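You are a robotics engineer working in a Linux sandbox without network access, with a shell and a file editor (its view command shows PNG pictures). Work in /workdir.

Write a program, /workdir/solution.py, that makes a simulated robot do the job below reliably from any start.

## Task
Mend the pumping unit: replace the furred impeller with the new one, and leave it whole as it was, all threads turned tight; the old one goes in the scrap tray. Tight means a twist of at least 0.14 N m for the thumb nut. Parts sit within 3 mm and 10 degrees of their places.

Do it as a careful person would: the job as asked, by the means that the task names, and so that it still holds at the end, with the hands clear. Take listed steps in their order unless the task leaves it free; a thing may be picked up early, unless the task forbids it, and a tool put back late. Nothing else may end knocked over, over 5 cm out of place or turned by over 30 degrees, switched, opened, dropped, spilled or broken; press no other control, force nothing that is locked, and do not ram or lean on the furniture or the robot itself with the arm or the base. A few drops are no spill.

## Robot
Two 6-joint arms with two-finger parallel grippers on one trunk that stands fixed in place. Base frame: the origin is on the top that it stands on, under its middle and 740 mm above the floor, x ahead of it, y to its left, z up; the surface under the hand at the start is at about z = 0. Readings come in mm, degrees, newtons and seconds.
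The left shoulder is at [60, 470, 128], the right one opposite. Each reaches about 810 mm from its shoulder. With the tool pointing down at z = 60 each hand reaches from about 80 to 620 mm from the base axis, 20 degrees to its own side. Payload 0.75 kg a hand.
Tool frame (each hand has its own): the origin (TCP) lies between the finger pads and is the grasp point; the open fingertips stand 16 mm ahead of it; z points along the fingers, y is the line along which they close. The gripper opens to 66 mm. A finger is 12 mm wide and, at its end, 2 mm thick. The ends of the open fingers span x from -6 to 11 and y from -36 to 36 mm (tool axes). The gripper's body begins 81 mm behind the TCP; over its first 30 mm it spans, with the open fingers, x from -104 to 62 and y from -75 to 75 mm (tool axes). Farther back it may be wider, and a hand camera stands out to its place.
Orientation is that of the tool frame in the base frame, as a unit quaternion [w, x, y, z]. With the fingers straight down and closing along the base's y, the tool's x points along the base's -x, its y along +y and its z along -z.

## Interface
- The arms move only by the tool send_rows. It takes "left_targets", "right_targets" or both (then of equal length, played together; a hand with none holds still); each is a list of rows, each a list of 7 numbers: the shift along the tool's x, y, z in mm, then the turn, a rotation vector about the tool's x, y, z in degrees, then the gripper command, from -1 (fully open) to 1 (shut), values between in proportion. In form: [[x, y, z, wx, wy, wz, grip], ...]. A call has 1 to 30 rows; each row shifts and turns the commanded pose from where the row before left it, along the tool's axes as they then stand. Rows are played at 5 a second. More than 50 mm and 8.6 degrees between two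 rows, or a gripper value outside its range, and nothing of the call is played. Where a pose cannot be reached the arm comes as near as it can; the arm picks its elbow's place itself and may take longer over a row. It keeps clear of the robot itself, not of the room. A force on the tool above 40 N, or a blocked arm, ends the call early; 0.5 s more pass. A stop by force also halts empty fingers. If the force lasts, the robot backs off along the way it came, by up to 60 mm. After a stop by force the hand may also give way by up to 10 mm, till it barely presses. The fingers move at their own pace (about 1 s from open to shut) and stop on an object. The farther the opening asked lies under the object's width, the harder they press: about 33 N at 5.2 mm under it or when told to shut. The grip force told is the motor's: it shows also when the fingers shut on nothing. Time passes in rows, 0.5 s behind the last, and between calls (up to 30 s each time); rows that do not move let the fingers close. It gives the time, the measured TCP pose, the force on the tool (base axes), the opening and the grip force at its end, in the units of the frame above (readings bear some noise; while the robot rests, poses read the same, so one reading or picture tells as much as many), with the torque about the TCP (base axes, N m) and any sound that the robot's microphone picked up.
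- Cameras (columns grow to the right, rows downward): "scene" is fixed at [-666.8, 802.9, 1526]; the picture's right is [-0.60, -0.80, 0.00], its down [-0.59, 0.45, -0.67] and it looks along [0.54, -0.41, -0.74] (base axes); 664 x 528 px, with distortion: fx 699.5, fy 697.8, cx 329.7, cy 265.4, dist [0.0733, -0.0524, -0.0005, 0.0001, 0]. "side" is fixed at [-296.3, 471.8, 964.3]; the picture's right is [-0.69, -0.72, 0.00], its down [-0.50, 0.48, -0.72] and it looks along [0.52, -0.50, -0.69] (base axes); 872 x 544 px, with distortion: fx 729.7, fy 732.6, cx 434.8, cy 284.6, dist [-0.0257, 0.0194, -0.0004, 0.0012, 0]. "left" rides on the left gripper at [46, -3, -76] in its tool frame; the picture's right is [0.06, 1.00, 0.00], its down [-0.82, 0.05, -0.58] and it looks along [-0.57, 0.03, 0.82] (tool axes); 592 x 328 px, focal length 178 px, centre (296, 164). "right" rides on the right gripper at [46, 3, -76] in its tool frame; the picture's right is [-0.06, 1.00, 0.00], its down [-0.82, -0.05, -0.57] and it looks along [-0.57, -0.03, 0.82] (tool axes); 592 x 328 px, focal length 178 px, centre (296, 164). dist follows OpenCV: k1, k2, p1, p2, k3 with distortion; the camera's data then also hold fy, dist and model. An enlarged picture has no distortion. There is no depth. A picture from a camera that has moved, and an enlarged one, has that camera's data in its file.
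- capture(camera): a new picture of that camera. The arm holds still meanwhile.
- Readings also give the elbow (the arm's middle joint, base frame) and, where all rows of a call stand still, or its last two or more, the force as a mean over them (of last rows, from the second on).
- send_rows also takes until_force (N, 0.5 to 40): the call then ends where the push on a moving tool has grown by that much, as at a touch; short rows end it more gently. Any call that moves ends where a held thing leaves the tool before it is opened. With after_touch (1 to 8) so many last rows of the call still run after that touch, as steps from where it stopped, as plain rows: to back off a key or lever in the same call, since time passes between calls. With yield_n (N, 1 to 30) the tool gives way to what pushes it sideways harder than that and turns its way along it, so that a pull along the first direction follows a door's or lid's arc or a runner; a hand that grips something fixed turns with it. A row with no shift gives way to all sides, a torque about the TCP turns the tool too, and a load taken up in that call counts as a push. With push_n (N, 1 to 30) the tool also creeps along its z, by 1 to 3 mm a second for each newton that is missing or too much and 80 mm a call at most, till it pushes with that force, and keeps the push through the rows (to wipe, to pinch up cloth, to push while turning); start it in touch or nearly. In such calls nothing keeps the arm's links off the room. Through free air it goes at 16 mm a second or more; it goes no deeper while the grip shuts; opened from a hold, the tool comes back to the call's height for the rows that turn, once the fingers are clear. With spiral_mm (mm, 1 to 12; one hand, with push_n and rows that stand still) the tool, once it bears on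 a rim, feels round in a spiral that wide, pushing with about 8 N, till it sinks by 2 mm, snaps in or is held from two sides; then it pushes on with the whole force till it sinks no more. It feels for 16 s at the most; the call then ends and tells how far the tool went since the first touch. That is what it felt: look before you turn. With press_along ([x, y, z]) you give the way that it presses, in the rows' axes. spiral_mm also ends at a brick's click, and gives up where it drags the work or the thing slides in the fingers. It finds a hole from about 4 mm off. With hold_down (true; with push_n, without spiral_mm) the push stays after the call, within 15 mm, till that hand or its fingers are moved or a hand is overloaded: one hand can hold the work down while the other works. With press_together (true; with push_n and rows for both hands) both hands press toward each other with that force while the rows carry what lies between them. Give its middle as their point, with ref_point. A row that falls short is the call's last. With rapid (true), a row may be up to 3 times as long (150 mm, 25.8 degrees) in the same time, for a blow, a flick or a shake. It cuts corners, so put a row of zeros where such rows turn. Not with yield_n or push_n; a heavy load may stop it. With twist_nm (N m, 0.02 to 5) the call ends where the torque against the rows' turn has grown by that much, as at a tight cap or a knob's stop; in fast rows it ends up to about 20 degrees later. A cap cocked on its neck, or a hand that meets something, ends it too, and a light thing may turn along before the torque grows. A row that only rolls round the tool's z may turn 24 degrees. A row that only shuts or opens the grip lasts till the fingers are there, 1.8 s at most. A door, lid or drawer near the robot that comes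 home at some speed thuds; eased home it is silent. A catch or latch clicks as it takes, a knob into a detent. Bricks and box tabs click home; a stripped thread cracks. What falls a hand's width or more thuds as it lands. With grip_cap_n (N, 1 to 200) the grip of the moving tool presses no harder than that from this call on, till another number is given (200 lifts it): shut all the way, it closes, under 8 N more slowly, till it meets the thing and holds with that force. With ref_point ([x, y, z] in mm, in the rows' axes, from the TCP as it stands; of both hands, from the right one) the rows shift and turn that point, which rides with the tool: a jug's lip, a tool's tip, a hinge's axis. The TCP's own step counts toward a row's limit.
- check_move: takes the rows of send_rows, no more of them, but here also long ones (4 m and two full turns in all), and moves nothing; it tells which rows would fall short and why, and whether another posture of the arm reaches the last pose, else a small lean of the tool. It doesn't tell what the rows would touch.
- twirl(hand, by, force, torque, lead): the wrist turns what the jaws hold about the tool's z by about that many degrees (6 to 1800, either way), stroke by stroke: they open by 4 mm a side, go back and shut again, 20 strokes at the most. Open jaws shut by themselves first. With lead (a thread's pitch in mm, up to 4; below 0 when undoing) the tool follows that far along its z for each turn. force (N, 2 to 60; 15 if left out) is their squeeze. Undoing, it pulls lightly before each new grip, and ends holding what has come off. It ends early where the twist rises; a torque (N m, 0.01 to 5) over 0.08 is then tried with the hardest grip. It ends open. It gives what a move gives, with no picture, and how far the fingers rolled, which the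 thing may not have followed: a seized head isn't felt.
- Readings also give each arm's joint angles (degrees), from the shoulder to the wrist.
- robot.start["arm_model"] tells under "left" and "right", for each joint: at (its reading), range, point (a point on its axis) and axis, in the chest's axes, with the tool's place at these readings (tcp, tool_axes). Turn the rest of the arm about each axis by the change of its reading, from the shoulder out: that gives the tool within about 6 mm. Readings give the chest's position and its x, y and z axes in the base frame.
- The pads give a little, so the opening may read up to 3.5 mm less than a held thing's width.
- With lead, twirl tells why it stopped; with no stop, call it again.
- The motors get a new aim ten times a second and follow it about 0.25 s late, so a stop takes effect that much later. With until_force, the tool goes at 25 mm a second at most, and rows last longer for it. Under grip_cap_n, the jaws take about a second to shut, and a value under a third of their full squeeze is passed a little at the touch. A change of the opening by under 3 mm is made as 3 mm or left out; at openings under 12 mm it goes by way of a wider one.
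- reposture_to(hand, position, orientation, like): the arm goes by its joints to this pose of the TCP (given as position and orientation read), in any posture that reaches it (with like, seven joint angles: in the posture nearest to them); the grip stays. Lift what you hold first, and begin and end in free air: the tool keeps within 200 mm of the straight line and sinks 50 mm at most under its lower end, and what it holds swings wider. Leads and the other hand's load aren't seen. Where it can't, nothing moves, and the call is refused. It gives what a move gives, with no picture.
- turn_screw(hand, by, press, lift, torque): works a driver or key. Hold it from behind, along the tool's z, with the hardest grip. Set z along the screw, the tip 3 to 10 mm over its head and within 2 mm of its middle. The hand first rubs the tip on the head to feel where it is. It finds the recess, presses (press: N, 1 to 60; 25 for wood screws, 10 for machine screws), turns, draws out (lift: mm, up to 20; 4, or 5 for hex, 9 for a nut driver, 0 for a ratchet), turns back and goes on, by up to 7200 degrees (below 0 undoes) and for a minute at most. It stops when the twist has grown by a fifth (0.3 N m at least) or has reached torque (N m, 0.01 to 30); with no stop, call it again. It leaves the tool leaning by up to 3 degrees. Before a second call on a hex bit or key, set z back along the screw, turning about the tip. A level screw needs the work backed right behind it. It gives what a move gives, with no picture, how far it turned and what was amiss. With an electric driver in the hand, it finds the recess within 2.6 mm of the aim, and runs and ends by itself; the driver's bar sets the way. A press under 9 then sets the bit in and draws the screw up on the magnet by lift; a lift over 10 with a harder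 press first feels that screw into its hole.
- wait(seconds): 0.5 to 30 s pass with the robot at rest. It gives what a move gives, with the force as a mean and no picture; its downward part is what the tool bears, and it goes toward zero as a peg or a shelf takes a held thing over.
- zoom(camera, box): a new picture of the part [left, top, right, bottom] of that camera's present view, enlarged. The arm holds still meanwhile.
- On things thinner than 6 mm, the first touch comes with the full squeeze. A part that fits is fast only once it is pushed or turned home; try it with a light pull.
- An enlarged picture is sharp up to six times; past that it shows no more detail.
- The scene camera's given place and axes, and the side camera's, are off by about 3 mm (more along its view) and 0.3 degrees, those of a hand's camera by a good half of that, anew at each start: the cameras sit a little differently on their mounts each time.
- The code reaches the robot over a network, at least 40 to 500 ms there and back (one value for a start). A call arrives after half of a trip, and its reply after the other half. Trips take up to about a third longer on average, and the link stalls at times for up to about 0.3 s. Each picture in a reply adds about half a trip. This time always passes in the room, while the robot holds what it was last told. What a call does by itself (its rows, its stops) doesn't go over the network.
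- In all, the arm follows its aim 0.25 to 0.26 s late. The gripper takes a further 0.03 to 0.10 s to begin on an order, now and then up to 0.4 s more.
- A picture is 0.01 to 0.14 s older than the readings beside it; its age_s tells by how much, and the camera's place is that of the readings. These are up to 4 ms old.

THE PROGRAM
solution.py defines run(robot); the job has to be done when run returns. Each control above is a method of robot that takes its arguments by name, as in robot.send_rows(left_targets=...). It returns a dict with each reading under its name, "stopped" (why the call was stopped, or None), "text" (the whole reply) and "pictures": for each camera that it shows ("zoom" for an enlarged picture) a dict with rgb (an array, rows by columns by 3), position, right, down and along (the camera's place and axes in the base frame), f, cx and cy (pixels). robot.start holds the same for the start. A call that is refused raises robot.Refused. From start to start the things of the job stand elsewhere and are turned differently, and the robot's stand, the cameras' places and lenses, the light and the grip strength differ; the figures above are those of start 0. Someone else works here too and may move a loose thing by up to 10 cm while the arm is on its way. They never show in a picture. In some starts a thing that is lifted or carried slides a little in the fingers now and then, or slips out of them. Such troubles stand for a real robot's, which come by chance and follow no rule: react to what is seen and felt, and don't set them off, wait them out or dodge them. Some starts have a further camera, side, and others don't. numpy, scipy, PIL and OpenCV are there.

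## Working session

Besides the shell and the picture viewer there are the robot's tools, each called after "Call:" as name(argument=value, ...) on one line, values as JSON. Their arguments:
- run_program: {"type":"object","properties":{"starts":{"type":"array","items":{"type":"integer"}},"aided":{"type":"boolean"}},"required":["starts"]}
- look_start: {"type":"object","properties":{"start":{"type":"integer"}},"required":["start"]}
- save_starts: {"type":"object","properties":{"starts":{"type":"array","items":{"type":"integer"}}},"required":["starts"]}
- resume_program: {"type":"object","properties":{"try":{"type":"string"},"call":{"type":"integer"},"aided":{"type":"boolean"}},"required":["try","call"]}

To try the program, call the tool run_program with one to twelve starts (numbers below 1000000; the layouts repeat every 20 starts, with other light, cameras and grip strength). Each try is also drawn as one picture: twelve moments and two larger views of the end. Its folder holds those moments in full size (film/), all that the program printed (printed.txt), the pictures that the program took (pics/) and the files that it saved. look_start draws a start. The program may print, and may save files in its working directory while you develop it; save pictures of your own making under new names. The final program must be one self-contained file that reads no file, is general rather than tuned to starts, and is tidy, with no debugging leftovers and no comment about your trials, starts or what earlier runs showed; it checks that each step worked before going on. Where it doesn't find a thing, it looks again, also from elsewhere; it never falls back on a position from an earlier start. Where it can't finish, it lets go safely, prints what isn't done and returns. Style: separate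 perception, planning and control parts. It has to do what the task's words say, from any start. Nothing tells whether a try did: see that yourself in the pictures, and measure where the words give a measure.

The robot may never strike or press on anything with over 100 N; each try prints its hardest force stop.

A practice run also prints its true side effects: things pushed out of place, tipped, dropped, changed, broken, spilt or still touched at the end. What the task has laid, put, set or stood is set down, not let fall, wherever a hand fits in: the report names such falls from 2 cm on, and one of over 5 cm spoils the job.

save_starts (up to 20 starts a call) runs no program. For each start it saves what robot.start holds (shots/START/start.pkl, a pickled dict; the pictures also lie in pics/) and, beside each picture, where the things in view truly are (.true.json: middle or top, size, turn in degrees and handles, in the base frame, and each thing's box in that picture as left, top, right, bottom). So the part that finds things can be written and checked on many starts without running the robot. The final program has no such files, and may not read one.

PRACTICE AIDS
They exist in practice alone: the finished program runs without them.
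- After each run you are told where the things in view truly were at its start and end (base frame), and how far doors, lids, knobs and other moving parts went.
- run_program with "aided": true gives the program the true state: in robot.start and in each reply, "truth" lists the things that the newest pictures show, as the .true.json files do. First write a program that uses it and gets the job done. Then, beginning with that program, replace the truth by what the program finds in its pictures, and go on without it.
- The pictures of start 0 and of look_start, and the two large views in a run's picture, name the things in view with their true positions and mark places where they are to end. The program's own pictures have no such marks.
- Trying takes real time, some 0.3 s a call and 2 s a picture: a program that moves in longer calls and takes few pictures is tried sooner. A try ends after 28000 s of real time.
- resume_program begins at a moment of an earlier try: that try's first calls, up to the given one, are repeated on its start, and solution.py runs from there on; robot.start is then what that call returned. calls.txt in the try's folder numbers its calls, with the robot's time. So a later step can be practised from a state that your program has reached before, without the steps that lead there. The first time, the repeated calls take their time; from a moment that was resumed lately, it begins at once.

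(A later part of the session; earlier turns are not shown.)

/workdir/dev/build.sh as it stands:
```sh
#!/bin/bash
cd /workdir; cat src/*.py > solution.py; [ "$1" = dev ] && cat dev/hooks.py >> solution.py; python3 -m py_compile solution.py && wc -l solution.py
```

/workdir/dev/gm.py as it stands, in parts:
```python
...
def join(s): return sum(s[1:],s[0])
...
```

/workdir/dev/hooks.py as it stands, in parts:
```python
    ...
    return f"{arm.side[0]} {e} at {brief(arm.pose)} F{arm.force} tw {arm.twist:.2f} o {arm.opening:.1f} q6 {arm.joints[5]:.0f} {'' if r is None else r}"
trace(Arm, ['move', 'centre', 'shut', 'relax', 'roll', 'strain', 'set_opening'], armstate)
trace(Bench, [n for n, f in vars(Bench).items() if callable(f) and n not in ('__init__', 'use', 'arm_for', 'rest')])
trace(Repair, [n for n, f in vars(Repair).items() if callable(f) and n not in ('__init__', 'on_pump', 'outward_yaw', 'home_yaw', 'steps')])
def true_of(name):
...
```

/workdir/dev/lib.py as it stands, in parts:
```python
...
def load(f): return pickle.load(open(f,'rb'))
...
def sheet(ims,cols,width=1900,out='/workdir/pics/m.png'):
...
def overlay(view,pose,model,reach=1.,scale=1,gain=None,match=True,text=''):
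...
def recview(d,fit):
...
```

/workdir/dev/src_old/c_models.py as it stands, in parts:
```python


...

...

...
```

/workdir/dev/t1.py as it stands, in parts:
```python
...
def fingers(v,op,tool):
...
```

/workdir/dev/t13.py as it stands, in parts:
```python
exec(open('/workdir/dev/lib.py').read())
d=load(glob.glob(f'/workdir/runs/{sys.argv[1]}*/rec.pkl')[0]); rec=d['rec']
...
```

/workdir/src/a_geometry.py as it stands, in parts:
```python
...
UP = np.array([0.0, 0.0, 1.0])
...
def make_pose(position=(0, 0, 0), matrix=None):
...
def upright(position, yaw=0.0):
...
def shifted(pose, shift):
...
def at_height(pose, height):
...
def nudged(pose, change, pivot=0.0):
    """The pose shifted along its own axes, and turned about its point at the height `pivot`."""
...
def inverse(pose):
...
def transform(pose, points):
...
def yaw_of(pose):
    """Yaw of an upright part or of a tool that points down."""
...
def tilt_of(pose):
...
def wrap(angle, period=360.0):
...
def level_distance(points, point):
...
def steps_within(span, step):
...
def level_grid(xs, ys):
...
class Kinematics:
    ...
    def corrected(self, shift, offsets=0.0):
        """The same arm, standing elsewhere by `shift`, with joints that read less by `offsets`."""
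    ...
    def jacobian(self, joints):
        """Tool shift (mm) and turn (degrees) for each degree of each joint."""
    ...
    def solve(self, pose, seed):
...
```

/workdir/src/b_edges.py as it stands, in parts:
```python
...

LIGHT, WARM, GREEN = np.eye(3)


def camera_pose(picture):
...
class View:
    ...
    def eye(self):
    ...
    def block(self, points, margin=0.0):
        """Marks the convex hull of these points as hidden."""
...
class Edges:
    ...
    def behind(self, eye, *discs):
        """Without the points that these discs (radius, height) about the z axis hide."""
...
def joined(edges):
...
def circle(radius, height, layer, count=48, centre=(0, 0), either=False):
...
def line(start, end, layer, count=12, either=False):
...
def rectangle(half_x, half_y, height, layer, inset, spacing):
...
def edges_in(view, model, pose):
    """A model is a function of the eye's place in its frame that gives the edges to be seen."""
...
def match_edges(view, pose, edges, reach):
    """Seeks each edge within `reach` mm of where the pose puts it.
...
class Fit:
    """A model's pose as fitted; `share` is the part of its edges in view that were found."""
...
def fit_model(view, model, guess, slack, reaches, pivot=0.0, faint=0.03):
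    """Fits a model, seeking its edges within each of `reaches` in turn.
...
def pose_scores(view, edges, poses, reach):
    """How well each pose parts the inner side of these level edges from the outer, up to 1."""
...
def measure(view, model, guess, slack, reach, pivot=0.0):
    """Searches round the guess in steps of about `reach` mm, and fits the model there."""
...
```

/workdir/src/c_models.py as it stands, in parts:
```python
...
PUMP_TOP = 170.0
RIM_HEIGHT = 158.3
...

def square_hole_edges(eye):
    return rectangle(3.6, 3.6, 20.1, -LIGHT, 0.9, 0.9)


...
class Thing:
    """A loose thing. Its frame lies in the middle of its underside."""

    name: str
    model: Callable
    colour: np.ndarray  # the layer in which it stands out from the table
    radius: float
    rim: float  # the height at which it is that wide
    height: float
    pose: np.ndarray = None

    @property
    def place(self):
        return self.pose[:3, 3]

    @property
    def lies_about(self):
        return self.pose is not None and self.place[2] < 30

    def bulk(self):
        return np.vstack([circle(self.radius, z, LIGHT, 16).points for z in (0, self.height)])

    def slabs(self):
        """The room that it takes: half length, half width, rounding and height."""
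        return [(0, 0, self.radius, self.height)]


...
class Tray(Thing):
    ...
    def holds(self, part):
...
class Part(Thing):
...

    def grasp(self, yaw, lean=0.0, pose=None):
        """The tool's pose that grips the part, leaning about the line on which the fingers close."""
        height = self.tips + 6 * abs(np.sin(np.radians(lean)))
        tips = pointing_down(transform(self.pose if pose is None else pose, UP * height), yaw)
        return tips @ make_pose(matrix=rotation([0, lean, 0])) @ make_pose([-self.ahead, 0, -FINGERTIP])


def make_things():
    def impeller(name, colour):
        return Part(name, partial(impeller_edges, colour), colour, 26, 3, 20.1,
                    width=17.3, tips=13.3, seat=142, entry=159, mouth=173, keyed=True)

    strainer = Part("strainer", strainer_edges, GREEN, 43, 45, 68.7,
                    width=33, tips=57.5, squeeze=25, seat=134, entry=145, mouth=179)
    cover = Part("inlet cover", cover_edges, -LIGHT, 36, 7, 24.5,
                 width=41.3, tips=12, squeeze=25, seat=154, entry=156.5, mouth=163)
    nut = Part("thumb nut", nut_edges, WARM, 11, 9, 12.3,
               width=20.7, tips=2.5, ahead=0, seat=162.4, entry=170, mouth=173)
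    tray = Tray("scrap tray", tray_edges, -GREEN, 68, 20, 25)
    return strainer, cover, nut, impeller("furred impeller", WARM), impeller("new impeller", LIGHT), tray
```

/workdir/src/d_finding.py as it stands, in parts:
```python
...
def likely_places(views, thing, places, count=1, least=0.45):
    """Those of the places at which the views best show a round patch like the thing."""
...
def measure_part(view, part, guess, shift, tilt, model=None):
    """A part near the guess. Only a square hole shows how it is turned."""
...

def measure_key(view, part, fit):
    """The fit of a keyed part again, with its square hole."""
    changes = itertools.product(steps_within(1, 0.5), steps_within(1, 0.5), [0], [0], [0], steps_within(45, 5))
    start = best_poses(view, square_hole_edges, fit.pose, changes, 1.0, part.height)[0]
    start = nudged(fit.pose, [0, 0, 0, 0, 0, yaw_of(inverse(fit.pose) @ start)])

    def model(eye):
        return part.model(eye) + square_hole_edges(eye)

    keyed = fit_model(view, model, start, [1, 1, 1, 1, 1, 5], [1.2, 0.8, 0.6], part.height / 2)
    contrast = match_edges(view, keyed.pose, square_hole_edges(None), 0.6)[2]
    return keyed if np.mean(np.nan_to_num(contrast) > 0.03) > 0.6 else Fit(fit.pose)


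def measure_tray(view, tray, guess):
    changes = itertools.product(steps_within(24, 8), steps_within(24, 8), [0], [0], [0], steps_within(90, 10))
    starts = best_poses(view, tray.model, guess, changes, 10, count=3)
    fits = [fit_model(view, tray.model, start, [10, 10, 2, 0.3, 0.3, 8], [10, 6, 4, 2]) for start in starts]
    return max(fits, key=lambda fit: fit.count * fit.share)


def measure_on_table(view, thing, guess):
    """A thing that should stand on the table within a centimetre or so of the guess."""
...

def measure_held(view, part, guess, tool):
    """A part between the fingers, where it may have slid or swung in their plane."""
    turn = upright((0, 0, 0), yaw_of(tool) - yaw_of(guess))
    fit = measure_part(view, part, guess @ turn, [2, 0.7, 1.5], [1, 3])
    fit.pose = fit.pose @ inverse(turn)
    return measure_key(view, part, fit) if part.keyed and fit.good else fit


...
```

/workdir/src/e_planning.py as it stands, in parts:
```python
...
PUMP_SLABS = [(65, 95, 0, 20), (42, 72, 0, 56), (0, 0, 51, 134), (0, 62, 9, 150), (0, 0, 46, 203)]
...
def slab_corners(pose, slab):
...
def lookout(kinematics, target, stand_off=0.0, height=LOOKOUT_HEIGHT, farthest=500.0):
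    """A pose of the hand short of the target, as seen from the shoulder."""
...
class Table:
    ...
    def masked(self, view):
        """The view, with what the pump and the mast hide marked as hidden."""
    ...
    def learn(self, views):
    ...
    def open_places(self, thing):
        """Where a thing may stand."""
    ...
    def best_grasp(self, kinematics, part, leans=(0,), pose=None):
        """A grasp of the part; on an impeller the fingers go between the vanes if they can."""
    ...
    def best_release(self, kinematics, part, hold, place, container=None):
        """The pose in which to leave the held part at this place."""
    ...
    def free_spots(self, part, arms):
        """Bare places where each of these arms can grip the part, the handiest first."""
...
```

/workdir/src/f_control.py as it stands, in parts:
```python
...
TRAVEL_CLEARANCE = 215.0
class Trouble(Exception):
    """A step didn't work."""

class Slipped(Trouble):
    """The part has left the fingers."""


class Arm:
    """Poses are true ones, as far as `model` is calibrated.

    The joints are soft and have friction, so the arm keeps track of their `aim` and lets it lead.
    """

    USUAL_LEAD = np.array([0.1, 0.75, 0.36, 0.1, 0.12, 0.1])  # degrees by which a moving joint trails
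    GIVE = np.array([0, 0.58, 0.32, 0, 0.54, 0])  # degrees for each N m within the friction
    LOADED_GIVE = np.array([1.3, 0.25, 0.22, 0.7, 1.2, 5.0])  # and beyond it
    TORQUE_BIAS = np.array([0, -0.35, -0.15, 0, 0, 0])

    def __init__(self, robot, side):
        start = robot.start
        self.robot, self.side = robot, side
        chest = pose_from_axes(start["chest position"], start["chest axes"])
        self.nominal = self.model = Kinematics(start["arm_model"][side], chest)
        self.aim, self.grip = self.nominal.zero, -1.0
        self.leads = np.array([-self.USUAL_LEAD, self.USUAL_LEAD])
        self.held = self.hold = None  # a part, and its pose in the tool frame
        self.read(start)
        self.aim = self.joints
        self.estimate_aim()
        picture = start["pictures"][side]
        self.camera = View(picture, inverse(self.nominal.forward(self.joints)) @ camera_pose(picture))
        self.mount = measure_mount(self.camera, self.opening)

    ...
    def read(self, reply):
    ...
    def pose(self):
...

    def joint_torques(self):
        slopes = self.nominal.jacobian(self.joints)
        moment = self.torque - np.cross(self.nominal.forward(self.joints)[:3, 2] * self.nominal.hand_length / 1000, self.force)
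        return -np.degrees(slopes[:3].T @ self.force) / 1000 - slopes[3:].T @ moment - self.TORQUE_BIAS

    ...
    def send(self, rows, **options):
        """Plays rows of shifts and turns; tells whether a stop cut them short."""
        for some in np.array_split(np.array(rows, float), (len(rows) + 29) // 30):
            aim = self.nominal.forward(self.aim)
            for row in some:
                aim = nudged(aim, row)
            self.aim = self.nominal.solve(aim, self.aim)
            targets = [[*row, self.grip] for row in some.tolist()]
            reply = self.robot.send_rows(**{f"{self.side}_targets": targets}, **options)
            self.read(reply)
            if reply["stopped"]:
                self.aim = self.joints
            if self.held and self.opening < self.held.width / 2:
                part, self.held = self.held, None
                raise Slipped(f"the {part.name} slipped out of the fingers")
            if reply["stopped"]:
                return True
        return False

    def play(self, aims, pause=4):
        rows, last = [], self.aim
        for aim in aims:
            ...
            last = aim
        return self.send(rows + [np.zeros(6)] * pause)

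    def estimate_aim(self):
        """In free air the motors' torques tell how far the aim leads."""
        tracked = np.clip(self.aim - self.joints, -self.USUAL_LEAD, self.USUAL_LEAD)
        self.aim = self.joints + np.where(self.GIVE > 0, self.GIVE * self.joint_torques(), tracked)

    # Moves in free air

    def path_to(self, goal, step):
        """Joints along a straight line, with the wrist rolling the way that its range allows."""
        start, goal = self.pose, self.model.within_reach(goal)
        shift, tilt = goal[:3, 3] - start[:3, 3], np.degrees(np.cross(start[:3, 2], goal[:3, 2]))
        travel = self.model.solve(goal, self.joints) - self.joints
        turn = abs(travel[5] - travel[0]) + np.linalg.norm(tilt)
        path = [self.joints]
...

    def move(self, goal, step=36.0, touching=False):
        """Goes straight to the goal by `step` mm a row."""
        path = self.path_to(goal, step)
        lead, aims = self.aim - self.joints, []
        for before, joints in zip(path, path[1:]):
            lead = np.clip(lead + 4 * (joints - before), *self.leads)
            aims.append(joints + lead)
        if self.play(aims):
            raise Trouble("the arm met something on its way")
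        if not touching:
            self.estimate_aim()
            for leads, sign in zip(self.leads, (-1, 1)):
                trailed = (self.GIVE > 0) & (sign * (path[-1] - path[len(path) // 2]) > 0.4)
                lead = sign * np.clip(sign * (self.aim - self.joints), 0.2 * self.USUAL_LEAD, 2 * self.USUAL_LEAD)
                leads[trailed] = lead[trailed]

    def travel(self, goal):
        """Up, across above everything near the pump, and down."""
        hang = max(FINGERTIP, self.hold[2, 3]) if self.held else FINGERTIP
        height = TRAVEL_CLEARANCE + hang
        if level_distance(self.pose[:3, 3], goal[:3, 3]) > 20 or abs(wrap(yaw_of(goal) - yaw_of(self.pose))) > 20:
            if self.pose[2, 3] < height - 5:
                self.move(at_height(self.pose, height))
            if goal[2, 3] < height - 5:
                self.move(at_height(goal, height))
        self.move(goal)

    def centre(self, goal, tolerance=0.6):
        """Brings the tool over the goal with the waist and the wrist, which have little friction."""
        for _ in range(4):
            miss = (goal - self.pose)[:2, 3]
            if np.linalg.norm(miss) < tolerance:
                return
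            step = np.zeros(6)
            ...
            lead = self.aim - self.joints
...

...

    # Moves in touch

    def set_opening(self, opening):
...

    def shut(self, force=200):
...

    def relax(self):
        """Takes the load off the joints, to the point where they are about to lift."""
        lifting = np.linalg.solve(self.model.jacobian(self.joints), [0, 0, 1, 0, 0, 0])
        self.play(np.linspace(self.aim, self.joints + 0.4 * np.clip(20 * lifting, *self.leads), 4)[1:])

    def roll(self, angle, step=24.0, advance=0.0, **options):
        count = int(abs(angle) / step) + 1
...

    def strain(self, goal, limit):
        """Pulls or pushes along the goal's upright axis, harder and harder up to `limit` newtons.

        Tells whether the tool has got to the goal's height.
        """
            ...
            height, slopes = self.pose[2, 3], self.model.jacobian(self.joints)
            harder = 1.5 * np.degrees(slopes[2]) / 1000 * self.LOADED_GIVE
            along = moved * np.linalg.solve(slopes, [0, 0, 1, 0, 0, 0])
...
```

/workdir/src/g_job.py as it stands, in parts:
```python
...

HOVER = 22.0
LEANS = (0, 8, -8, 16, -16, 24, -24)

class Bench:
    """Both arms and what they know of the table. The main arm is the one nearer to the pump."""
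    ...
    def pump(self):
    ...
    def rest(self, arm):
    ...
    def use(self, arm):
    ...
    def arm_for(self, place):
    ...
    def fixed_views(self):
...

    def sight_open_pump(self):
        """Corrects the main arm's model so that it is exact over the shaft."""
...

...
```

View /workdir/pics/m.png

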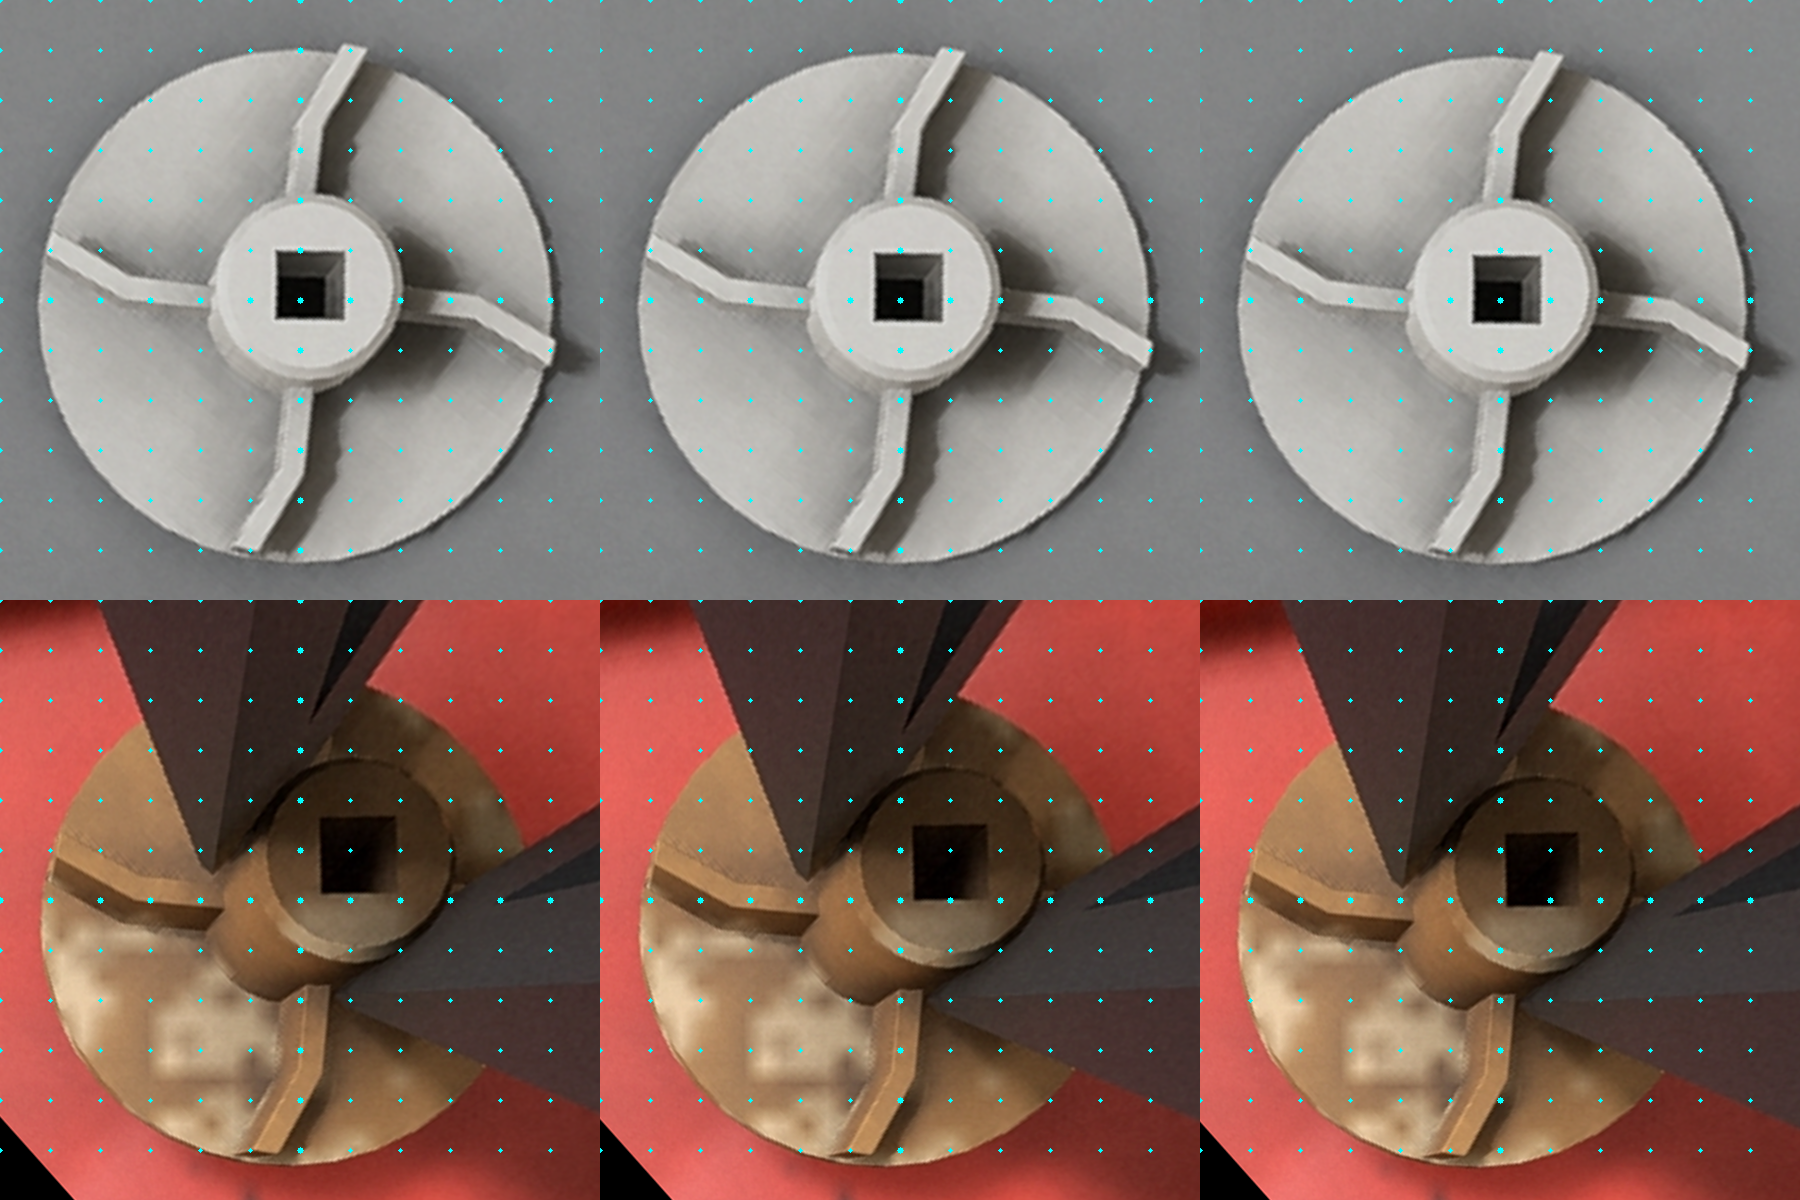

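```bash
cd /workdir && python3 - <<'E'
import re
p='src/f_control.py'; s=open(p).read()
s=s.replace('''    USUAL_LEAD = np.array([0.1, 0.75, 0.36, 0.1, 0.12, 0.1])  # degrees by which a moving joint trails
    GIVE = np.array([0, 0.58, 0.32, 0, 0.54, 0])  # degrees for each N m within the friction
    LOADED_GIVE = np.array([1.3, 0.25, 0.22, 0.7, 1.2, 5.0])  # and beyond it
    TORQUE_BIAS = np.array([0, -0.35, -0.15, 0, 0, 0])
''','''    USUAL_LEAD = np.array([0.1, 0.8, 0.33, 0.1, 0.11, 0.1])  # degrees by which a moving joint trails
    GIVE = np.array([0, 0.58, 0.32, 0, 0.54, 0])  # degrees for each N m within the friction
    LOADED_GIVE = np.array([1.3, 0.25, 0.22, 0.7, 1.2, 5.0])  # and beyond it
    TORQUE_BIAS = np.array([0, -0.45, -0.15, 0, 0, 0])
''')
s=s.replace('''        self.leads = np.array([-self.USUAL_LEAD, self.USUAL_LEAD])
''','''        self.lead = self.USUAL_LEAD
''')
a=s.index('    def estimate_aim(self):'); b=s.index('    # Moves in free air')
s=s[:a]+'''    def estimate_aim(self, trust=1.0):
        """In free air the motors' torques tell how far the aim leads."""
        tracked = np.clip(self.aim - self.joints, -self.lead, self.lead)
        felt = self.joints + np.where(self.GIVE > 0, self.GIVE * self.joint_torques(), tracked)
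        self.aim = self.aim + trust * (felt - self.aim)

'''+s[b:]
a=s.index('    def move(self, goal'); b=s.index('    def travel(self')
s=s[:a]+'''    def move(self, goal, step=36.0, touching=False):
        """Goes straight to the goal by `step` mm a row."""
        path = self.path_to(goal, step)
        lead, aims = self.aim - self.joints, []
        for before, joints in zip(path, path[1:]):
            lead = np.clip(lead + 4 * (joints - before), -self.lead, self.lead)
            aims.append(joints + lead)
        if self.play(aims):
            raise Trouble("the arm met something on its way")
        if not touching:
            self.estimate_aim()
            trailed = (self.GIVE > 0) & (np.abs(path[-1] - path[len(path) // 2]) > 1)
            lead = np.clip(np.abs(self.aim - self.joints), 0.4 * self.USUAL_LEAD, 2 * self.USUAL_LEAD)
            self.lead = np.where(trailed, 0.4 * self.lead + 0.6 * lead, self.lead)

'''+s[b:]
a=s.index('    def centre(self'); b=s.index('    # Moves in touch')
s=s[:a]+'''    def is_at(self, goal, tolerance):
        miss = (goal - self.pose)[:3, 3]
        return np.hypot(*miss[:2]) < tolerance and abs(miss[2]) < 1.3

    def settle(self, goal, tolerance):
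        """Closes in on the goal without the shoulder, which has the most friction."""
        for _ in range(8):
            miss = (goal - self.pose)[:3, 3]
            miss[2] *= abs(miss[2]) > 1
            step = np.zeros(6)
            step[[0, 2, 4]] = np.linalg.solve(self.model.jacobian(self.joints)[:3, [0, 2, 4]], miss)
            step[2] *= miss[2] != 0
            self.play([self.joints + 0.85 * step + np.clip(3 * step, -self.lead, self.lead)], pause=3)
            self.estimate_aim(0.5)
            if self.is_at(goal, tolerance):
                return

    def come_down(self, goal, tolerance=1.0):
        if self.pose[2, 3] > goal[2, 3] + 5:
            self.move(shifted(goal, UP * 2), step=6)
            self.settle(goal, tolerance)
        elif not self.is_at(goal, tolerance):
            self.settle(goal, tolerance)

'''+s[b:]
a=s.index('    def relax(self'); b=s.index('    def roll(self')
s=s[:a]+'''    def relax(self):
        """Takes the load off the joints."""
        self.play(np.linspace(self.aim, self.joints, 3)[1:], pause=2)

'''+s[b:]
s=s.replace("if level_distance(self.pose[:3, 3], goal[:3, 3]) > 20 or abs(wrap(yaw_of(goal) - yaw_of(self.pose))) > 20:","if level_distance(self.pose[:3, 3], goal[:3, 3]) > 20 or self.pose[2, 3] < PUMP_TOP:")
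open(p,'w').write(s)

p='src/c_models.py'; s=open(p).read()
s=s.replace('''def square_hole_edges(eye):
    return rectangle(3.6, 3.6, 20.1, -LIGHT, 0.9, 0.9)
''','''def key_edges(eye):
    """What shows how an impeller is turned: its square hole and its vanes."""
    outline = np.array([[11, -1.3, 9.3], [16.9, -1.8, 9.3], [24.3, -6.2, 9.3], [25.4, -4.4, 9.3], [17.5, 0.4, 9.3], [11, 0.9, 9.3]])
    vanes = [transform(upright((0, 0, 0), yaw), outline) for yaw in range(0, 360, 90)]
    sides = [line(vane[index], vane[index + 1], LIGHT, 4) for vane in vanes for index in (0, 1, 3, 4)]
    return joined(sides).behind(eye, (10, 20), (10, 15)) + rectangle(3.5, 3.5, 20.1, -LIGHT, 0.9, 0.9)
''')
open(p,'w').write(s)

p='src/d_finding.py'; s=open(p).read()
a=s.index('def measure_key('); b=s.index('def measure_tray(')
s=s[:a]+'''def measure_key(view, part, fit):
    """The fit of an impeller again, with its turn."""
    def model(eye):
        return part.model(eye) + key_edges(eye)

    turns = [nudged(fit.pose, [0, 0, 0, 0, 0, turn]) for turn in steps_within(45, 2.5)]
    scores = [pose_scores(view, edges_in(view, key_edges, pose), [pose], 1.0)[0] for pose in turns]
    keyed = fit_model(view, model, turns[np.argmax(scores)], [1, 1, 1, 1, 1, 3], [1.2, 0.8, 0.6], part.height / 2)
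    contrast = match_edges(view, keyed.pose, edges_in(view, key_edges, keyed.pose), 0.6)[2]
    return keyed if np.sum(contrast > 0.03) > 0.45 * np.isfinite(contrast).sum() else Fit(fit.pose)


'''+s[b:]
open(p,'w').write(s)
E
cat > dev/t14.py <<'E'
exec(open('/workdir/dev/lib.py').read())
d=load(glob.glob('/workdir/runs/030*/rec.pkl')[0])
F={f['n']:f for f in d['fits']}; T=make_things(); old,new=T[3:5]
ims=[]
for n,part,g in ((26,new,F[26]['pose']),(225,new,F[225]['pose']),(216,old,F[216]['args'][0]),(181,old,upright([250.2,-7.7,142],20)),(182,old,upright([250.5,-6.9,142],20))):
    f=dict(F.get(n) or F[181]); 
    if n==182: f['n']=182; f['blocked']=np.zeros(10**6,np.uint8); f['cam']=f['cam'].copy(); f['cam'][:3,3]+=[.3,.8,-.3]
    v=recview(d,f); t=time.time()
    f1=measure_part(v,part,g,[2,2,2],[1,1]); f2=measure_key(v,part,f1)
    c=match_edges(v,f2.pose,edges_in(v,key_edges,f2.pose),.6)[2]
    print(n,f1.share,f1.count,f2.share,f2.count,f2.pose[:3,3],yaw_of(f2.pose),np.sum(c>.03)/np.isfinite(c).sum(),time.time()-t)
    ims.append(overlay(v,f2.pose,lambda e:part.model(e)+key_edges(e),.6))
sheet(ims,2)
E
python3 dev/t14.py
```

```text
26 0.8958333333333334 86 0.7606382978723404 143 [ 332.21 -183.35    2.25] -7.604137183572858 0.9891304347826086 0.13892221450805664
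225 0.90625 87 0.7393617021276596 139 [ 333.22 -183.5     1.6 ] -6.315213213675105 0.9782608695652174 0.1155998706817627
216 0.1694915254237288 10 0.4358974358974359 51 [ 283.85 -320.61   36.5 ] 0.7528474503273389 0.9333333333333333 0.12212157249450684
181 0.8850574712643678 77 0.7109826589595376 123 [250.33  -7.07 143.28] 1.0388745520446312 0.7906976744186046 0.1356649398803711
182 0.8541666666666666 82 0.7087912087912088 129 [250.74  -6.21 142.66] 0.62613966107888 0.7790697674418605 0.15729022026062012
```

View /workdir/pics/m.png

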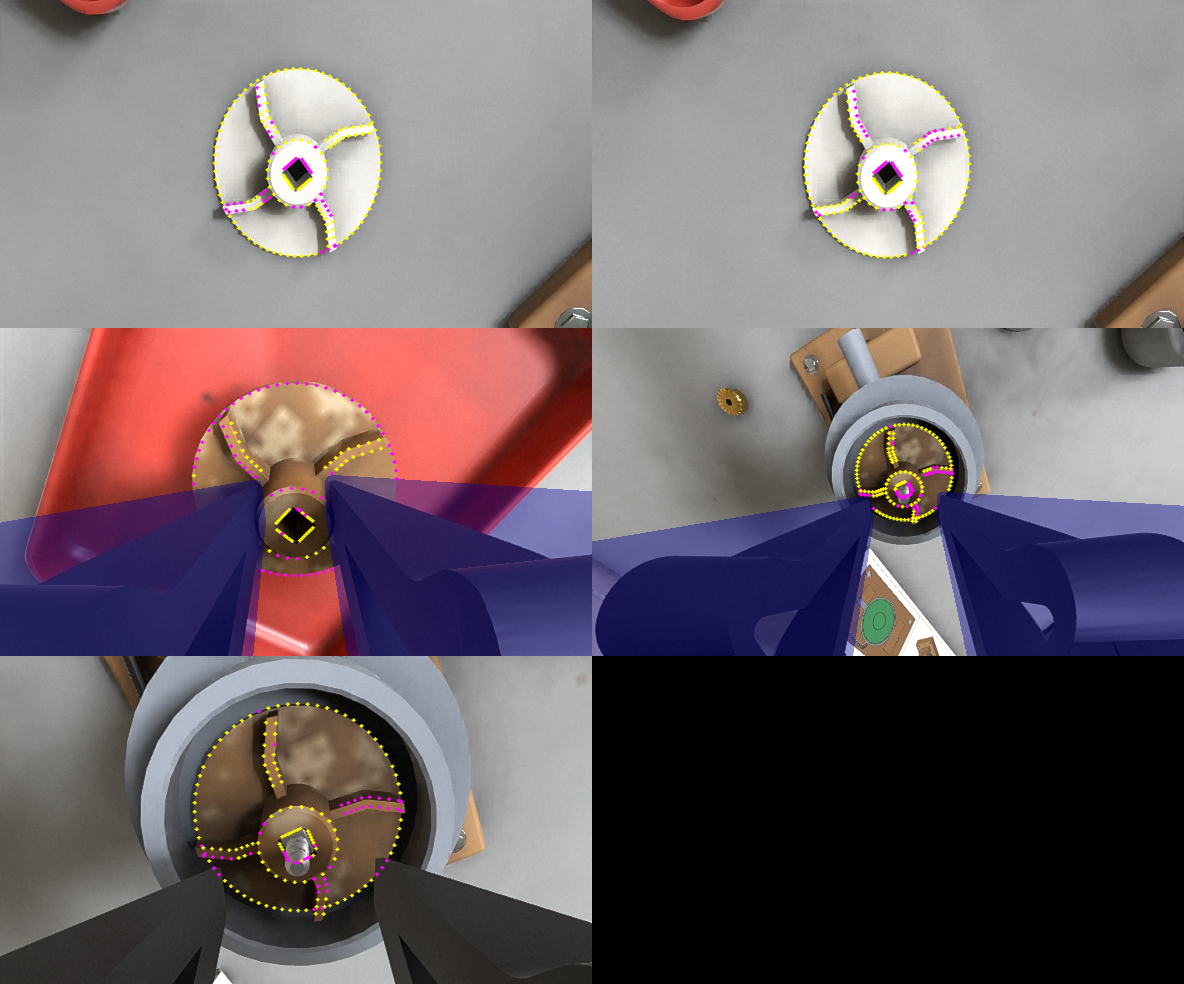

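```bash
cd /workdir && python3 - <<'E'
p='src/b_edges.py'; s=open(p).read()
s=s.replace("LIGHT, WARM, GREEN = np.eye(3)\n","LIGHT, WARM, GREEN = np.eye(3)\nYELLOW = WARM + 2 * GREEN\n")
open(p,'w').write(s)
p='src/c_models.py'; s=open(p).read()
s=s.replace('impeller("furred impeller", WARM)','impeller("furred impeller", YELLOW)')
s=s.replace('''    def bulk(self):
        return np.vstack([circle(self.radius, z, LIGHT, 16).points for z in (0, self.height)])
''','''    def bulk(self, pose):
        """Points round the thing when it is in this pose."""
        return transform(pose, np.vstack([circle(self.radius, z, LIGHT, 16).points for z in (0, self.height)]))
''')
open(p,'w').write(s)

p='src/f_control.py'; s=open(p).read()
a=s.index('class Slipped'); b=s.index('class Arm:')
s=s[:a]+s[b:]
s=s.replace('''            if reply["stopped"]:
                self.aim = self.joints
            if self.held and self.opening < self.held.width / 2:
                part, self.held = self.held, None
                raise Slipped(f"the {part.name} slipped out of the fingers")
            if reply["stopped"]:
                return True
        return False
''','''            if reply["stopped"]:
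                self.read(self.robot.wait(seconds=0.5))
                self.aim = self.joints
            if self.held and self.opening < self.held.width / 2:
                part = self.release()
                part.lost = True
                raise Trouble(f"the {part.name} slipped out of the fingers")
            if reply["stopped"]:
                return True
        return False
''')
s=s.replace('''    def joint_torques(self):''','''    @property
    def held_pose(self):
        return self.pose @ self.hold

    def release(self):
        """Notes where the held part leaves the hand, and returns it."""
        part, pose = self.held, self.held_pose
        self.held, part.pose = None, upright(pose[:3, 3], yaw_of(pose))
        return part

    def joint_torques(self):''')
s=s.replace('''    def strain(self, goal, limit):
        """Pulls or pushes along the goal's upright axis, harder and harder up to `limit` newtons.
''','''    def strain(self, goal, limit, rise):
        """Pulls or pushes along the goal's upright axis, harder by `rise` newtons a step, up to `limit`.
''')
s=s.replace("harder = 1.5 * np","harder = rise * np")
open(p,'w').write(s)

p='src/c_models.py'; s=open(p).read()
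s=s.replace('''    pose: np.ndarray = None

''','''    pose: np.ndarray = None
    lost: bool = False  # it fell from its pose

''')
open(p,'w').write(s)

p='src/g_job.py'; s=open(p).read()
a=s.index('    def sight_open_pump'); 
s=s[:a]+'''    def sight_pump(self, *hiding):
        """Corrects the main arm's model so that it is exact over the shaft. `hiding` is what is in the way."""
        arm, top = self.main, make_pose(UP * PUMP_TOP)
        view = arm.look(np.vstack([slab_corners(self.pump, slab) for slab in (PUMP_SLABS[0], (0, 0, 40, RIM_HEIGHT))]))
        for points in hiding:
            view.block(points, 0.015)
        fit = measure(view, open_pump_edges, self.pump, [2, 2, 2, 0.5, 0.5, 0.5], 2.5, PUMP_TOP)
        if not fit.good:
            raise Trouble("the pump doesn't look as it should")
        arm.model = arm.model.corrected((self.pump @ top - fit.pose @ top)[:3, 3])

    # Loose things

    def find(self, thing, arm=None):
        """Looks where the thing was last seen, then where pictures suggest it is, then all over."""
        def places():
            if thing.pose is not None:
                yield thing.place * [1, 1, 0]
                self.views = self.fixed_views()
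            views = [self.table.masked(view) for view in self.views]
            yield from likely_places(views, thing, self.table.open_places(thing), count=3)
            yield from level_grid([140, 300], [0, -220, 220, -380, 380]).reshape(-1, 3)

        for place in places():
            if self.look_for(self.use(arm or self.arm_for(place)), thing, place):
                return
        raise Trouble(f"the {thing.name} is nowhere to be seen")

    def look_for(self, arm, thing, place):
        def look(*around):
            view = arm.look(*around)
            if arm.held:
                view.block(arm.held.bulk(arm.held_pose))
            return view

        arm.travel(lookout(arm.model, place, 60 if arm.held else 0))
        view = look()
        places = self.table.open_places(thing)
        places = places[level_distance(places, place) < 200]
        for spot in likely_places([self.table.masked(view)], thing, places, count=3):
            guess = upright(spot, 0 if thing.pose is None else yaw_of(thing.pose))
            fit = measure_on_table(look(thing.bulk(guess), thing.radius / 2 + 8), thing, guess)
            if fit.good:
                thing.pose, thing.lost = upright(fit.pose[:3, 3] * [1, 1, 0], yaw_of(fit.pose)), False
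                self.table.learn([view])
                return True
        return False

    def hover(self, arm, part, tool):
        arm.set_opening(part.gape)
        arm.travel(shifted(tool, UP * part.headroom))

    def grip(self, arm, part, tool, force=200, tolerance=1.0):
        arm.come_down(tool, tolerance)
        arm.shut(min(force, part.squeeze))
        if abs(arm.opening - part.width) > 3:
            arm.set_opening(part.gape)
            raise Trouble(f"the fingers missed the {part.name}")
        arm.held, arm.hold = part, inverse(arm.pose) @ part.pose
        arm.hold[1, 3] = 0

    def pick_up(self, arm, part, leans=(0,)):
        """Takes a part from the table, after a last look at it from close by."""
        tool = self.table.best_grasp(arm.model, part, leans)
        if tool is None:
            raise Trouble(f"there is no room to grip the {part.name}")
        self.hover(self.use(arm), part, tool)
        fit = measure_part(arm.look(part.bulk(part.pose)), part, part.pose, [3, 3, 2], [0.5, 0.5])
        if not fit.good:
            raise Trouble(f"the {part.name} isn't where it was")
        shift = fit.pose[:3, 3] - part.place
        part.pose = shifted(part.pose, shift)
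        self.grip(arm, part, shifted(tool, shift))
        arm.move(shifted(arm.pose, UP * 30), step=8)

    def measure_hold(self, arm):
        """Sees how the part lies in the fingers."""
        fit = measure_held(arm.look(arm.held.bulk(arm.held_pose)), arm.held, arm.held_pose, arm.pose)
        if fit.good:
            arm.hold = inverse(arm.pose) @ fit.pose
        return fit.good

    def let_go(self, arm):
        arm.relax()
        part = arm.release()
        arm.set_opening(part.gape)
        arm.move(shifted(arm.pose, UP * part.headroom), step=8)

    def set_down(self, arm, pose):
        """Stands the held part in this pose; tells whether it got there."""
        arm.travel(shifted(pose, UP * 35) @ inverse(arm.hold))
        self.measure_hold(arm)
        tool = pose @ inverse(arm.hold)
        arm.move(shifted(tool, UP * 5), step=7)
        arm.move(shifted(tool, UP * -3), step=2, touching=True)
        if arm.pose[2, 3] > tool[2, 3] + 5:
            arm.move(shifted(tool, UP * 35), step=8)
            return False
        self.let_go(arm)
        return True

    def park(self, arm, users):
        """Stands the held part on a bare spot from which each of the users can take it."""
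        part = arm.held
        for place in itertools.islice(self.table.free_spots(part, [user.model for user in users]), 12):
            pose = self.table.best_release(arm.model, part, arm.hold, place)
            if pose is not None and self.set_down(arm, pose):
                return
        raise Trouble(f"there is no room to set the {part.name} down")

    def fetch(self, part):
        """Gets a part from the table into the main hand, by way of a better spot if need be."""
        self.find(part)
        if self.table.best_grasp(self.main.model, part) is None:
            arm = self.pick_up_anyhow(part, [self.main, self.helper])
            self.park(arm, {arm, self.main})
            self.find(part)
        self.pick_up(self.main, part)

    def pick_up_anyhow(self, part, arms):
        """Takes the part with the first of these arms that can, and returns that arm."""
        for arm in arms:
            if self.table.best_grasp(arm.model, part, LEANS) is not None:
                self.pick_up(arm, part, LEANS)
                return arm
        raise Trouble(f"the {part.name} is out of reach")

    def clear_hands(self):
        """Leaves both hands empty and high up."""
        for arm in self.arms:
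            arm.estimate_aim()
            if arm.pose[2, 3] < TRAVEL_CLEARANCE + 20:
                arm.move(at_height(arm.pose, TRAVEL_CLEARANCE + 30), step=12)
            if arm.held:
                self.park(arm, [arm])


# ----------------------------------------------------------------------------
# Control: the repair
# ----------------------------------------------------------------------------

WRIST_SWING = 160.0
STROKE_LEAD = 0.71  # mm that the nut travels in one stroke
TIGHT = 0.2  # N m, beyond the wrist's own friction
SEARCH = [(0, 0, 0), (0, 0, 0), (1.2, 0, 3), (-1.2, 0, -3), (0, 1.2, -3), (0, -1.2, 3), (2.2, 0, 6), (-2.2, 0, -6)]
ATTEMPTS = 5


class Repair:
    """The steps of the job. Each can be tried again from wherever it left the parts."""

    def __init__(self, robot):
        things = make_things()
        self.strainer, self.cover, self.nut, self.old, self.new, self.tray = things
        self.bench = Bench(robot, things)
        self.key_yaw = None  # of the shaft's square

    @property
    def arm(self):
        return self.bench.main

    def steps(self):
        return [
            ("look the table over", self.survey),
            ("take off the strainer", partial(self.remove, self.strainer)),
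            ("take off the inlet cover", partial(self.remove, self.cover)),
            ("take off the thumb nut", partial(self.remove, self.nut)),
            ("put the furred impeller in the scrap tray", self.scrap),
            ("fit the new impeller", partial(self.refit, self.new)),
            ("screw the thumb nut tight", partial(self.refit, self.nut)),
            ("put on the inlet cover", partial(self.refit, self.cover)),
            ("put on the strainer", partial(self.refit, self.strainer)),
        ]

    def attempt(self, step):
        """Tries a step till it works; tells whether it did."""
        for number in range(ATTEMPTS):
            try:
                if number:
                    self.bench.clear_hands()
                step()
                return True
            except (Trouble, self.bench.robot.Refused) as trouble:
                print(f"Trouble: {trouble}.")
        return False

    def withdraw(self):
        self.bench.clear_hands()
        for arm in self.bench.arms:
            self.bench.rest(arm)

    def survey(self):
        self.bench.survey()
        for part in (self.strainer, self.cover, self.nut, self.old):
            part.pose = self.on_pump(part.seat)
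        self.bench.find(self.tray)
        self.bench.find(self.new)

    def on_pump(self, height, yaw=None):
        return upright(self.bench.pump[:3, 3] + UP * height, yaw_of(self.bench.pump) if yaw is None else yaw)

    def outward_yaw(self, like=None):
        """The tool's yaw over the pump with the wrist least rolled, up to quarter turns from `like`."""
        yaw = self.arm.model.outward_yaw(self.bench.pump[:3, 3])
        return yaw if like is None else yaw + wrap(like - yaw, 90)

    def inspect(self, part):
        """Looks for the part on the pump from just above; tells whether it is there."""
        bench, guess = self.bench, self.on_pump(part.seat, yaw_of(part.pose))
        if level_distance(self.arm.pose[:3, 3], guess[:3, 3]) > 10 or abs(self.arm.pose[2, 3] - part.seat - 70) > 40:
            bench.hover(bench.use(self.arm), part, part.grasp(self.outward_yaw(), pose=guess))
        bench.sight_pump(part.bulk(guess))
        fit = measure_on_pump(self.arm.look(part.bulk(guess), 14), part, guess)
        if fit.good:
            part.pose, part.lost = fit.pose, False
        return fit.good

    def trace(self, part):
        """Finds a part that fell."""
        if part.lost and not (level_distance(part.place, self.bench.pump[:3, 3]) < 60 and self.inspect(part)):
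            self.bench.find(part)

    # Taking apart

    def remove(self, part):
        self.trace(part)
        if not part.lies_about:
            self.take_off(part)
            self.bench.park(self.arm, [self.arm])

    def take_off(self, part):
        bench, arm = self.bench, self.bench.use(self.arm)
        bench.hover(arm, part, part.grasp(self.outward_yaw()))
        if not self.inspect(part):
            part.lost = True
            raise Trouble(f"the {part.name} isn't to be seen on the pump")
        if part is self.old:
            self.key_yaw = yaw_of(part.pose)
        part.pose = self.on_pump(part.seat if part.is_home else part.place[2], yaw_of(part.pose))
        if part is self.nut:
            self.unscrew()
        else:
            tool = part.grasp(self.outward_yaw(yaw_of(part.pose) + 45 if part.keyed else None))
            bench.hover(arm, part, tool)
            bench.grip(arm, part, tool)
        gripped = arm.pose
        arm.move(shifted(gripped, UP * 8), step=2, touching=True)
        if arm.pose[2, 3] < gripped[2, 3] + 4:
            if not arm.strain(shifted(gripped, UP * max(4, part.entry - part.place[2])), 36, 2):
                bench.let_go(arm)
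                raise Trouble(f"the {part.name} doesn't come off")
            arm.estimate_aim()
        arm.move(at_height(gripped, max(arm.pose[2, 3], gripped[2, 3] + part.mouth + 8 - part.place[2])), step=5)

    def regrip_nut(self, height, wrist, force=200):
        arm, nut = self.arm, self.nut
        if arm.held:
            arm.relax()
            arm.release()
            arm.set_opening(nut.gape)
        arm.roll(wrist - arm.joints[5])
        arm.estimate_aim()
        nut.pose = self.on_pump(height)
        self.bench.grip(arm, nut, nut.grasp(yaw_of(arm.pose)), force, tolerance=1.3)

    def unscrew(self):
        arm, nut = self.arm, self.nut
        start = nut.place[2]
        for stroke in range(14):
            height = min(start + stroke * STROKE_LEAD, nut.entry - 2)
            self.regrip_nut(height, WRIST_SWING)
            if stroke == 0:
                arm.roll(-30, step=4)
            arm.roll(-WRIST_SWING - arm.joints[5], advance=-STROKE_LEAD)
            if height > nut.entry - 4.5:
                before = arm.pose
                arm.move(shifted(before, UP * 5), step=2, touching=True)
                if arm.pose[2, 3] > before[2, 3] + 2.8:
                    return
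        self.bench.let_go(arm)
        raise Trouble("the thumb nut doesn't come off")

    def scrap(self):
        bench, old, tray = self.bench, self.old, self.tray

        def into_tray(arm, hold):
            return bench.table.best_release(arm.model, old, hold, tray.place + UP * tray.floor, tray)

        self.trace(old)
        if not old.lies_about:
            self.take_off(old)
            if into_tray(self.arm, self.arm.hold) is None:
                bench.park(self.arm, bench.arms)
        arm = self.arm
        if not arm.held:
            bench.find(old)
            if tray.holds(old):
                return
            arm = bench.pick_up_anyhow(old, sorted(bench.arms, key=lambda arm: level_distance(tray.place, arm.model.shoulder)))
        bench.find(tray, arm)
        pose = into_tray(arm, arm.hold)
        if pose is None or not bench.set_down(arm, pose):
            raise Trouble("the hand can't get into the scrap tray")
        bench.find(tray, arm)
        bench.find(old, arm)
        if not tray.holds(old):
            raise Trouble("the furred impeller isn't in the scrap tray")

    # Putting together

    def refit(self, part):
        self.remove(part)
        self.bench.fetch(part)
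        self.enter(part)
        if part is self.nut:
            self.screw_on()
        else:
            self.press_home(part)

    def home_yaw(self, part):
        """How the held part is to be turned on the pump."""
        in_hand = yaw_of(self.arm.held_pose) - yaw_of(self.arm.pose)
        if part.keyed:
            return self.outward_yaw(self.key_yaw - in_hand) + in_hand
        return self.outward_yaw() + WRIST_SWING + in_hand if part is self.nut else yaw_of(self.bench.pump)

    def enter(self, part):
        """Lowers the held part into line with the shaft."""
        arm = self.arm
        for x, y, turn in SEARCH:
            arm.travel(self.on_pump(part.mouth + 8, self.home_yaw(part)) @ inverse(arm.hold))
            self.bench.measure_hold(arm)
            self.bench.sight_pump(part.bulk(arm.held_pose))
            tool = shifted(self.on_pump(0, self.home_yaw(part) + turn), [x, y, 0]) @ inverse(arm.hold)
            arm.move(shifted(tool, UP * (part.mouth + 4)), step=6)
            arm.come_down(shifted(tool, UP * (part.mouth + 2)), 0.5)
            arm.move(shifted(tool, UP * (part.entry - 6)), step=2, touching=True)
            if arm.held_pose[2, 3] < part.entry:
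                return
            arm.move(shifted(tool, UP * (part.mouth + 8)), step=4)
        raise Trouble(f"the {part.name} doesn't go on")

    def press_home(self, part):
        bench, arm = self.bench, self.arm
        for _ in range(3):
            if not arm.held:
                bench.grip(arm, part, part.grasp(yaw_of(arm.pose)))
            tool = at_height(arm.pose, arm.pose[2, 3] + part.seat - arm.held_pose[2, 3])
            arm.move(shifted(tool, UP * -2), step=3, touching=True)
            arm.strain(shifted(tool, UP * -10), 32, 3)
            bench.let_go(arm)
            if not self.inspect(part):
                part.lost = True
                break
            if part.is_home:
                return
        raise Trouble(f"the {part.name} doesn't go home")

    def screw_on(self):
        arm, nut = self.arm, self.nut
        idle = []
        for stroke in range(14):
            if stroke:
                self.regrip_nut(max(nut.entry - 2.3 - stroke * STROKE_LEAD, nut.seat), -WRIST_SWING, force=22)
            if not arm.roll(WRIST_SWING - arm.joints[5], step=8, advance=STROKE_LEAD, twist_nm=0.1):
                idle.append(arm.twist)
                continue
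            self.bench.let_go(arm)
            if self.inspect(nut) and nut.is_home:
                return self.tighten(np.median(idle or [0.05]) + TIGHT)
        if arm.held:
            self.bench.let_go(arm)
        raise Trouble("the thumb nut doesn't run down its thread")

    def tighten(self, twist):
        """Turns the nut in small steps till the wrist works with this twist; grips anew where the fingers slip."""
        arm = self.arm
        for _ in range(4):
            self.regrip_nut(self.nut.seat, -60)
            start, readings = arm.pose, [0.0]
            while arm.joints[5] < WRIST_SWING and level_distance(arm.pose[:3, 3], start[:3, 3]) < 1.5:
                arm.roll(2.5)
                readings.append(arm.twist)
                if np.mean(readings[-2:]) > twist:
                    return self.bench.let_go(arm)
        self.bench.let_go(arm)
        raise Trouble("the thumb nut doesn't get tight")


def run(robot):
    repair = Repair(robot)
    steps = repair.steps()
    while steps and repair.attempt(steps[0][1]):
        steps.pop(0)
    repair.attempt(repair.withdraw)
    print("Not done: " + "; ".join(name for name, _ in steps) + "." if steps else "The pump is mended.")
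'''
s=s.replace("HOVER = 22.0\n","")
open(p,'w').write(s)

p='src/c_models.py'; s=open(p).read()
s=s.replace('''    def grasp(self, yaw''','''    @property
    def headroom(self):
        """How far over its grasp the hand waits."""
        return self.height - self.tips + 22

    @property
    def is_home(self):
        return abs(self.place[2] - self.seat) < 2.2 and tilt_of(self.pose) < 5

    def grasp(self, yaw''')
open(p,'w').write(s)
p='src/d_finding.py'; s=open(p).read()
s=s.replace('''def measure_held(''','''def measure_on_pump(view, part, seat):
    """A part that is in line with the shaft, at home or above it."""
    guesses = [shifted(seat, UP * rise) for rise in np.arange(0, part.entry - part.seat + 4, 3)]
    fits = [fit_model(view, part.model, guess, [0.3, 0.3, 3, 1, 1, 0.01], [2, 1.2, 0.7], part.height / 2) for guess in guesses]
    fit = max(fits, key=lambda fit: fit.count * fit.share)
    return measure_key(view, part, fit) if part.keyed and fit.good else fit


def measure_held(''')
open(p,'w').write(s)
E
sed -i "s/trace(Arm, \['move', 'centre', /trace(Arm, ['move', 'settle', /" dev/hooks.py
sed -i "s/not in ('__init__', 'on_pump', 'outward_yaw', 'home_yaw', 'steps')/not in ('__init__', 'on_pump', 'outward_yaw', 'home_yaw', 'steps', 'attempt', 'trace')/" dev/hooks.py
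dev/build.sh dev
```

```text
1726 solution.py
```

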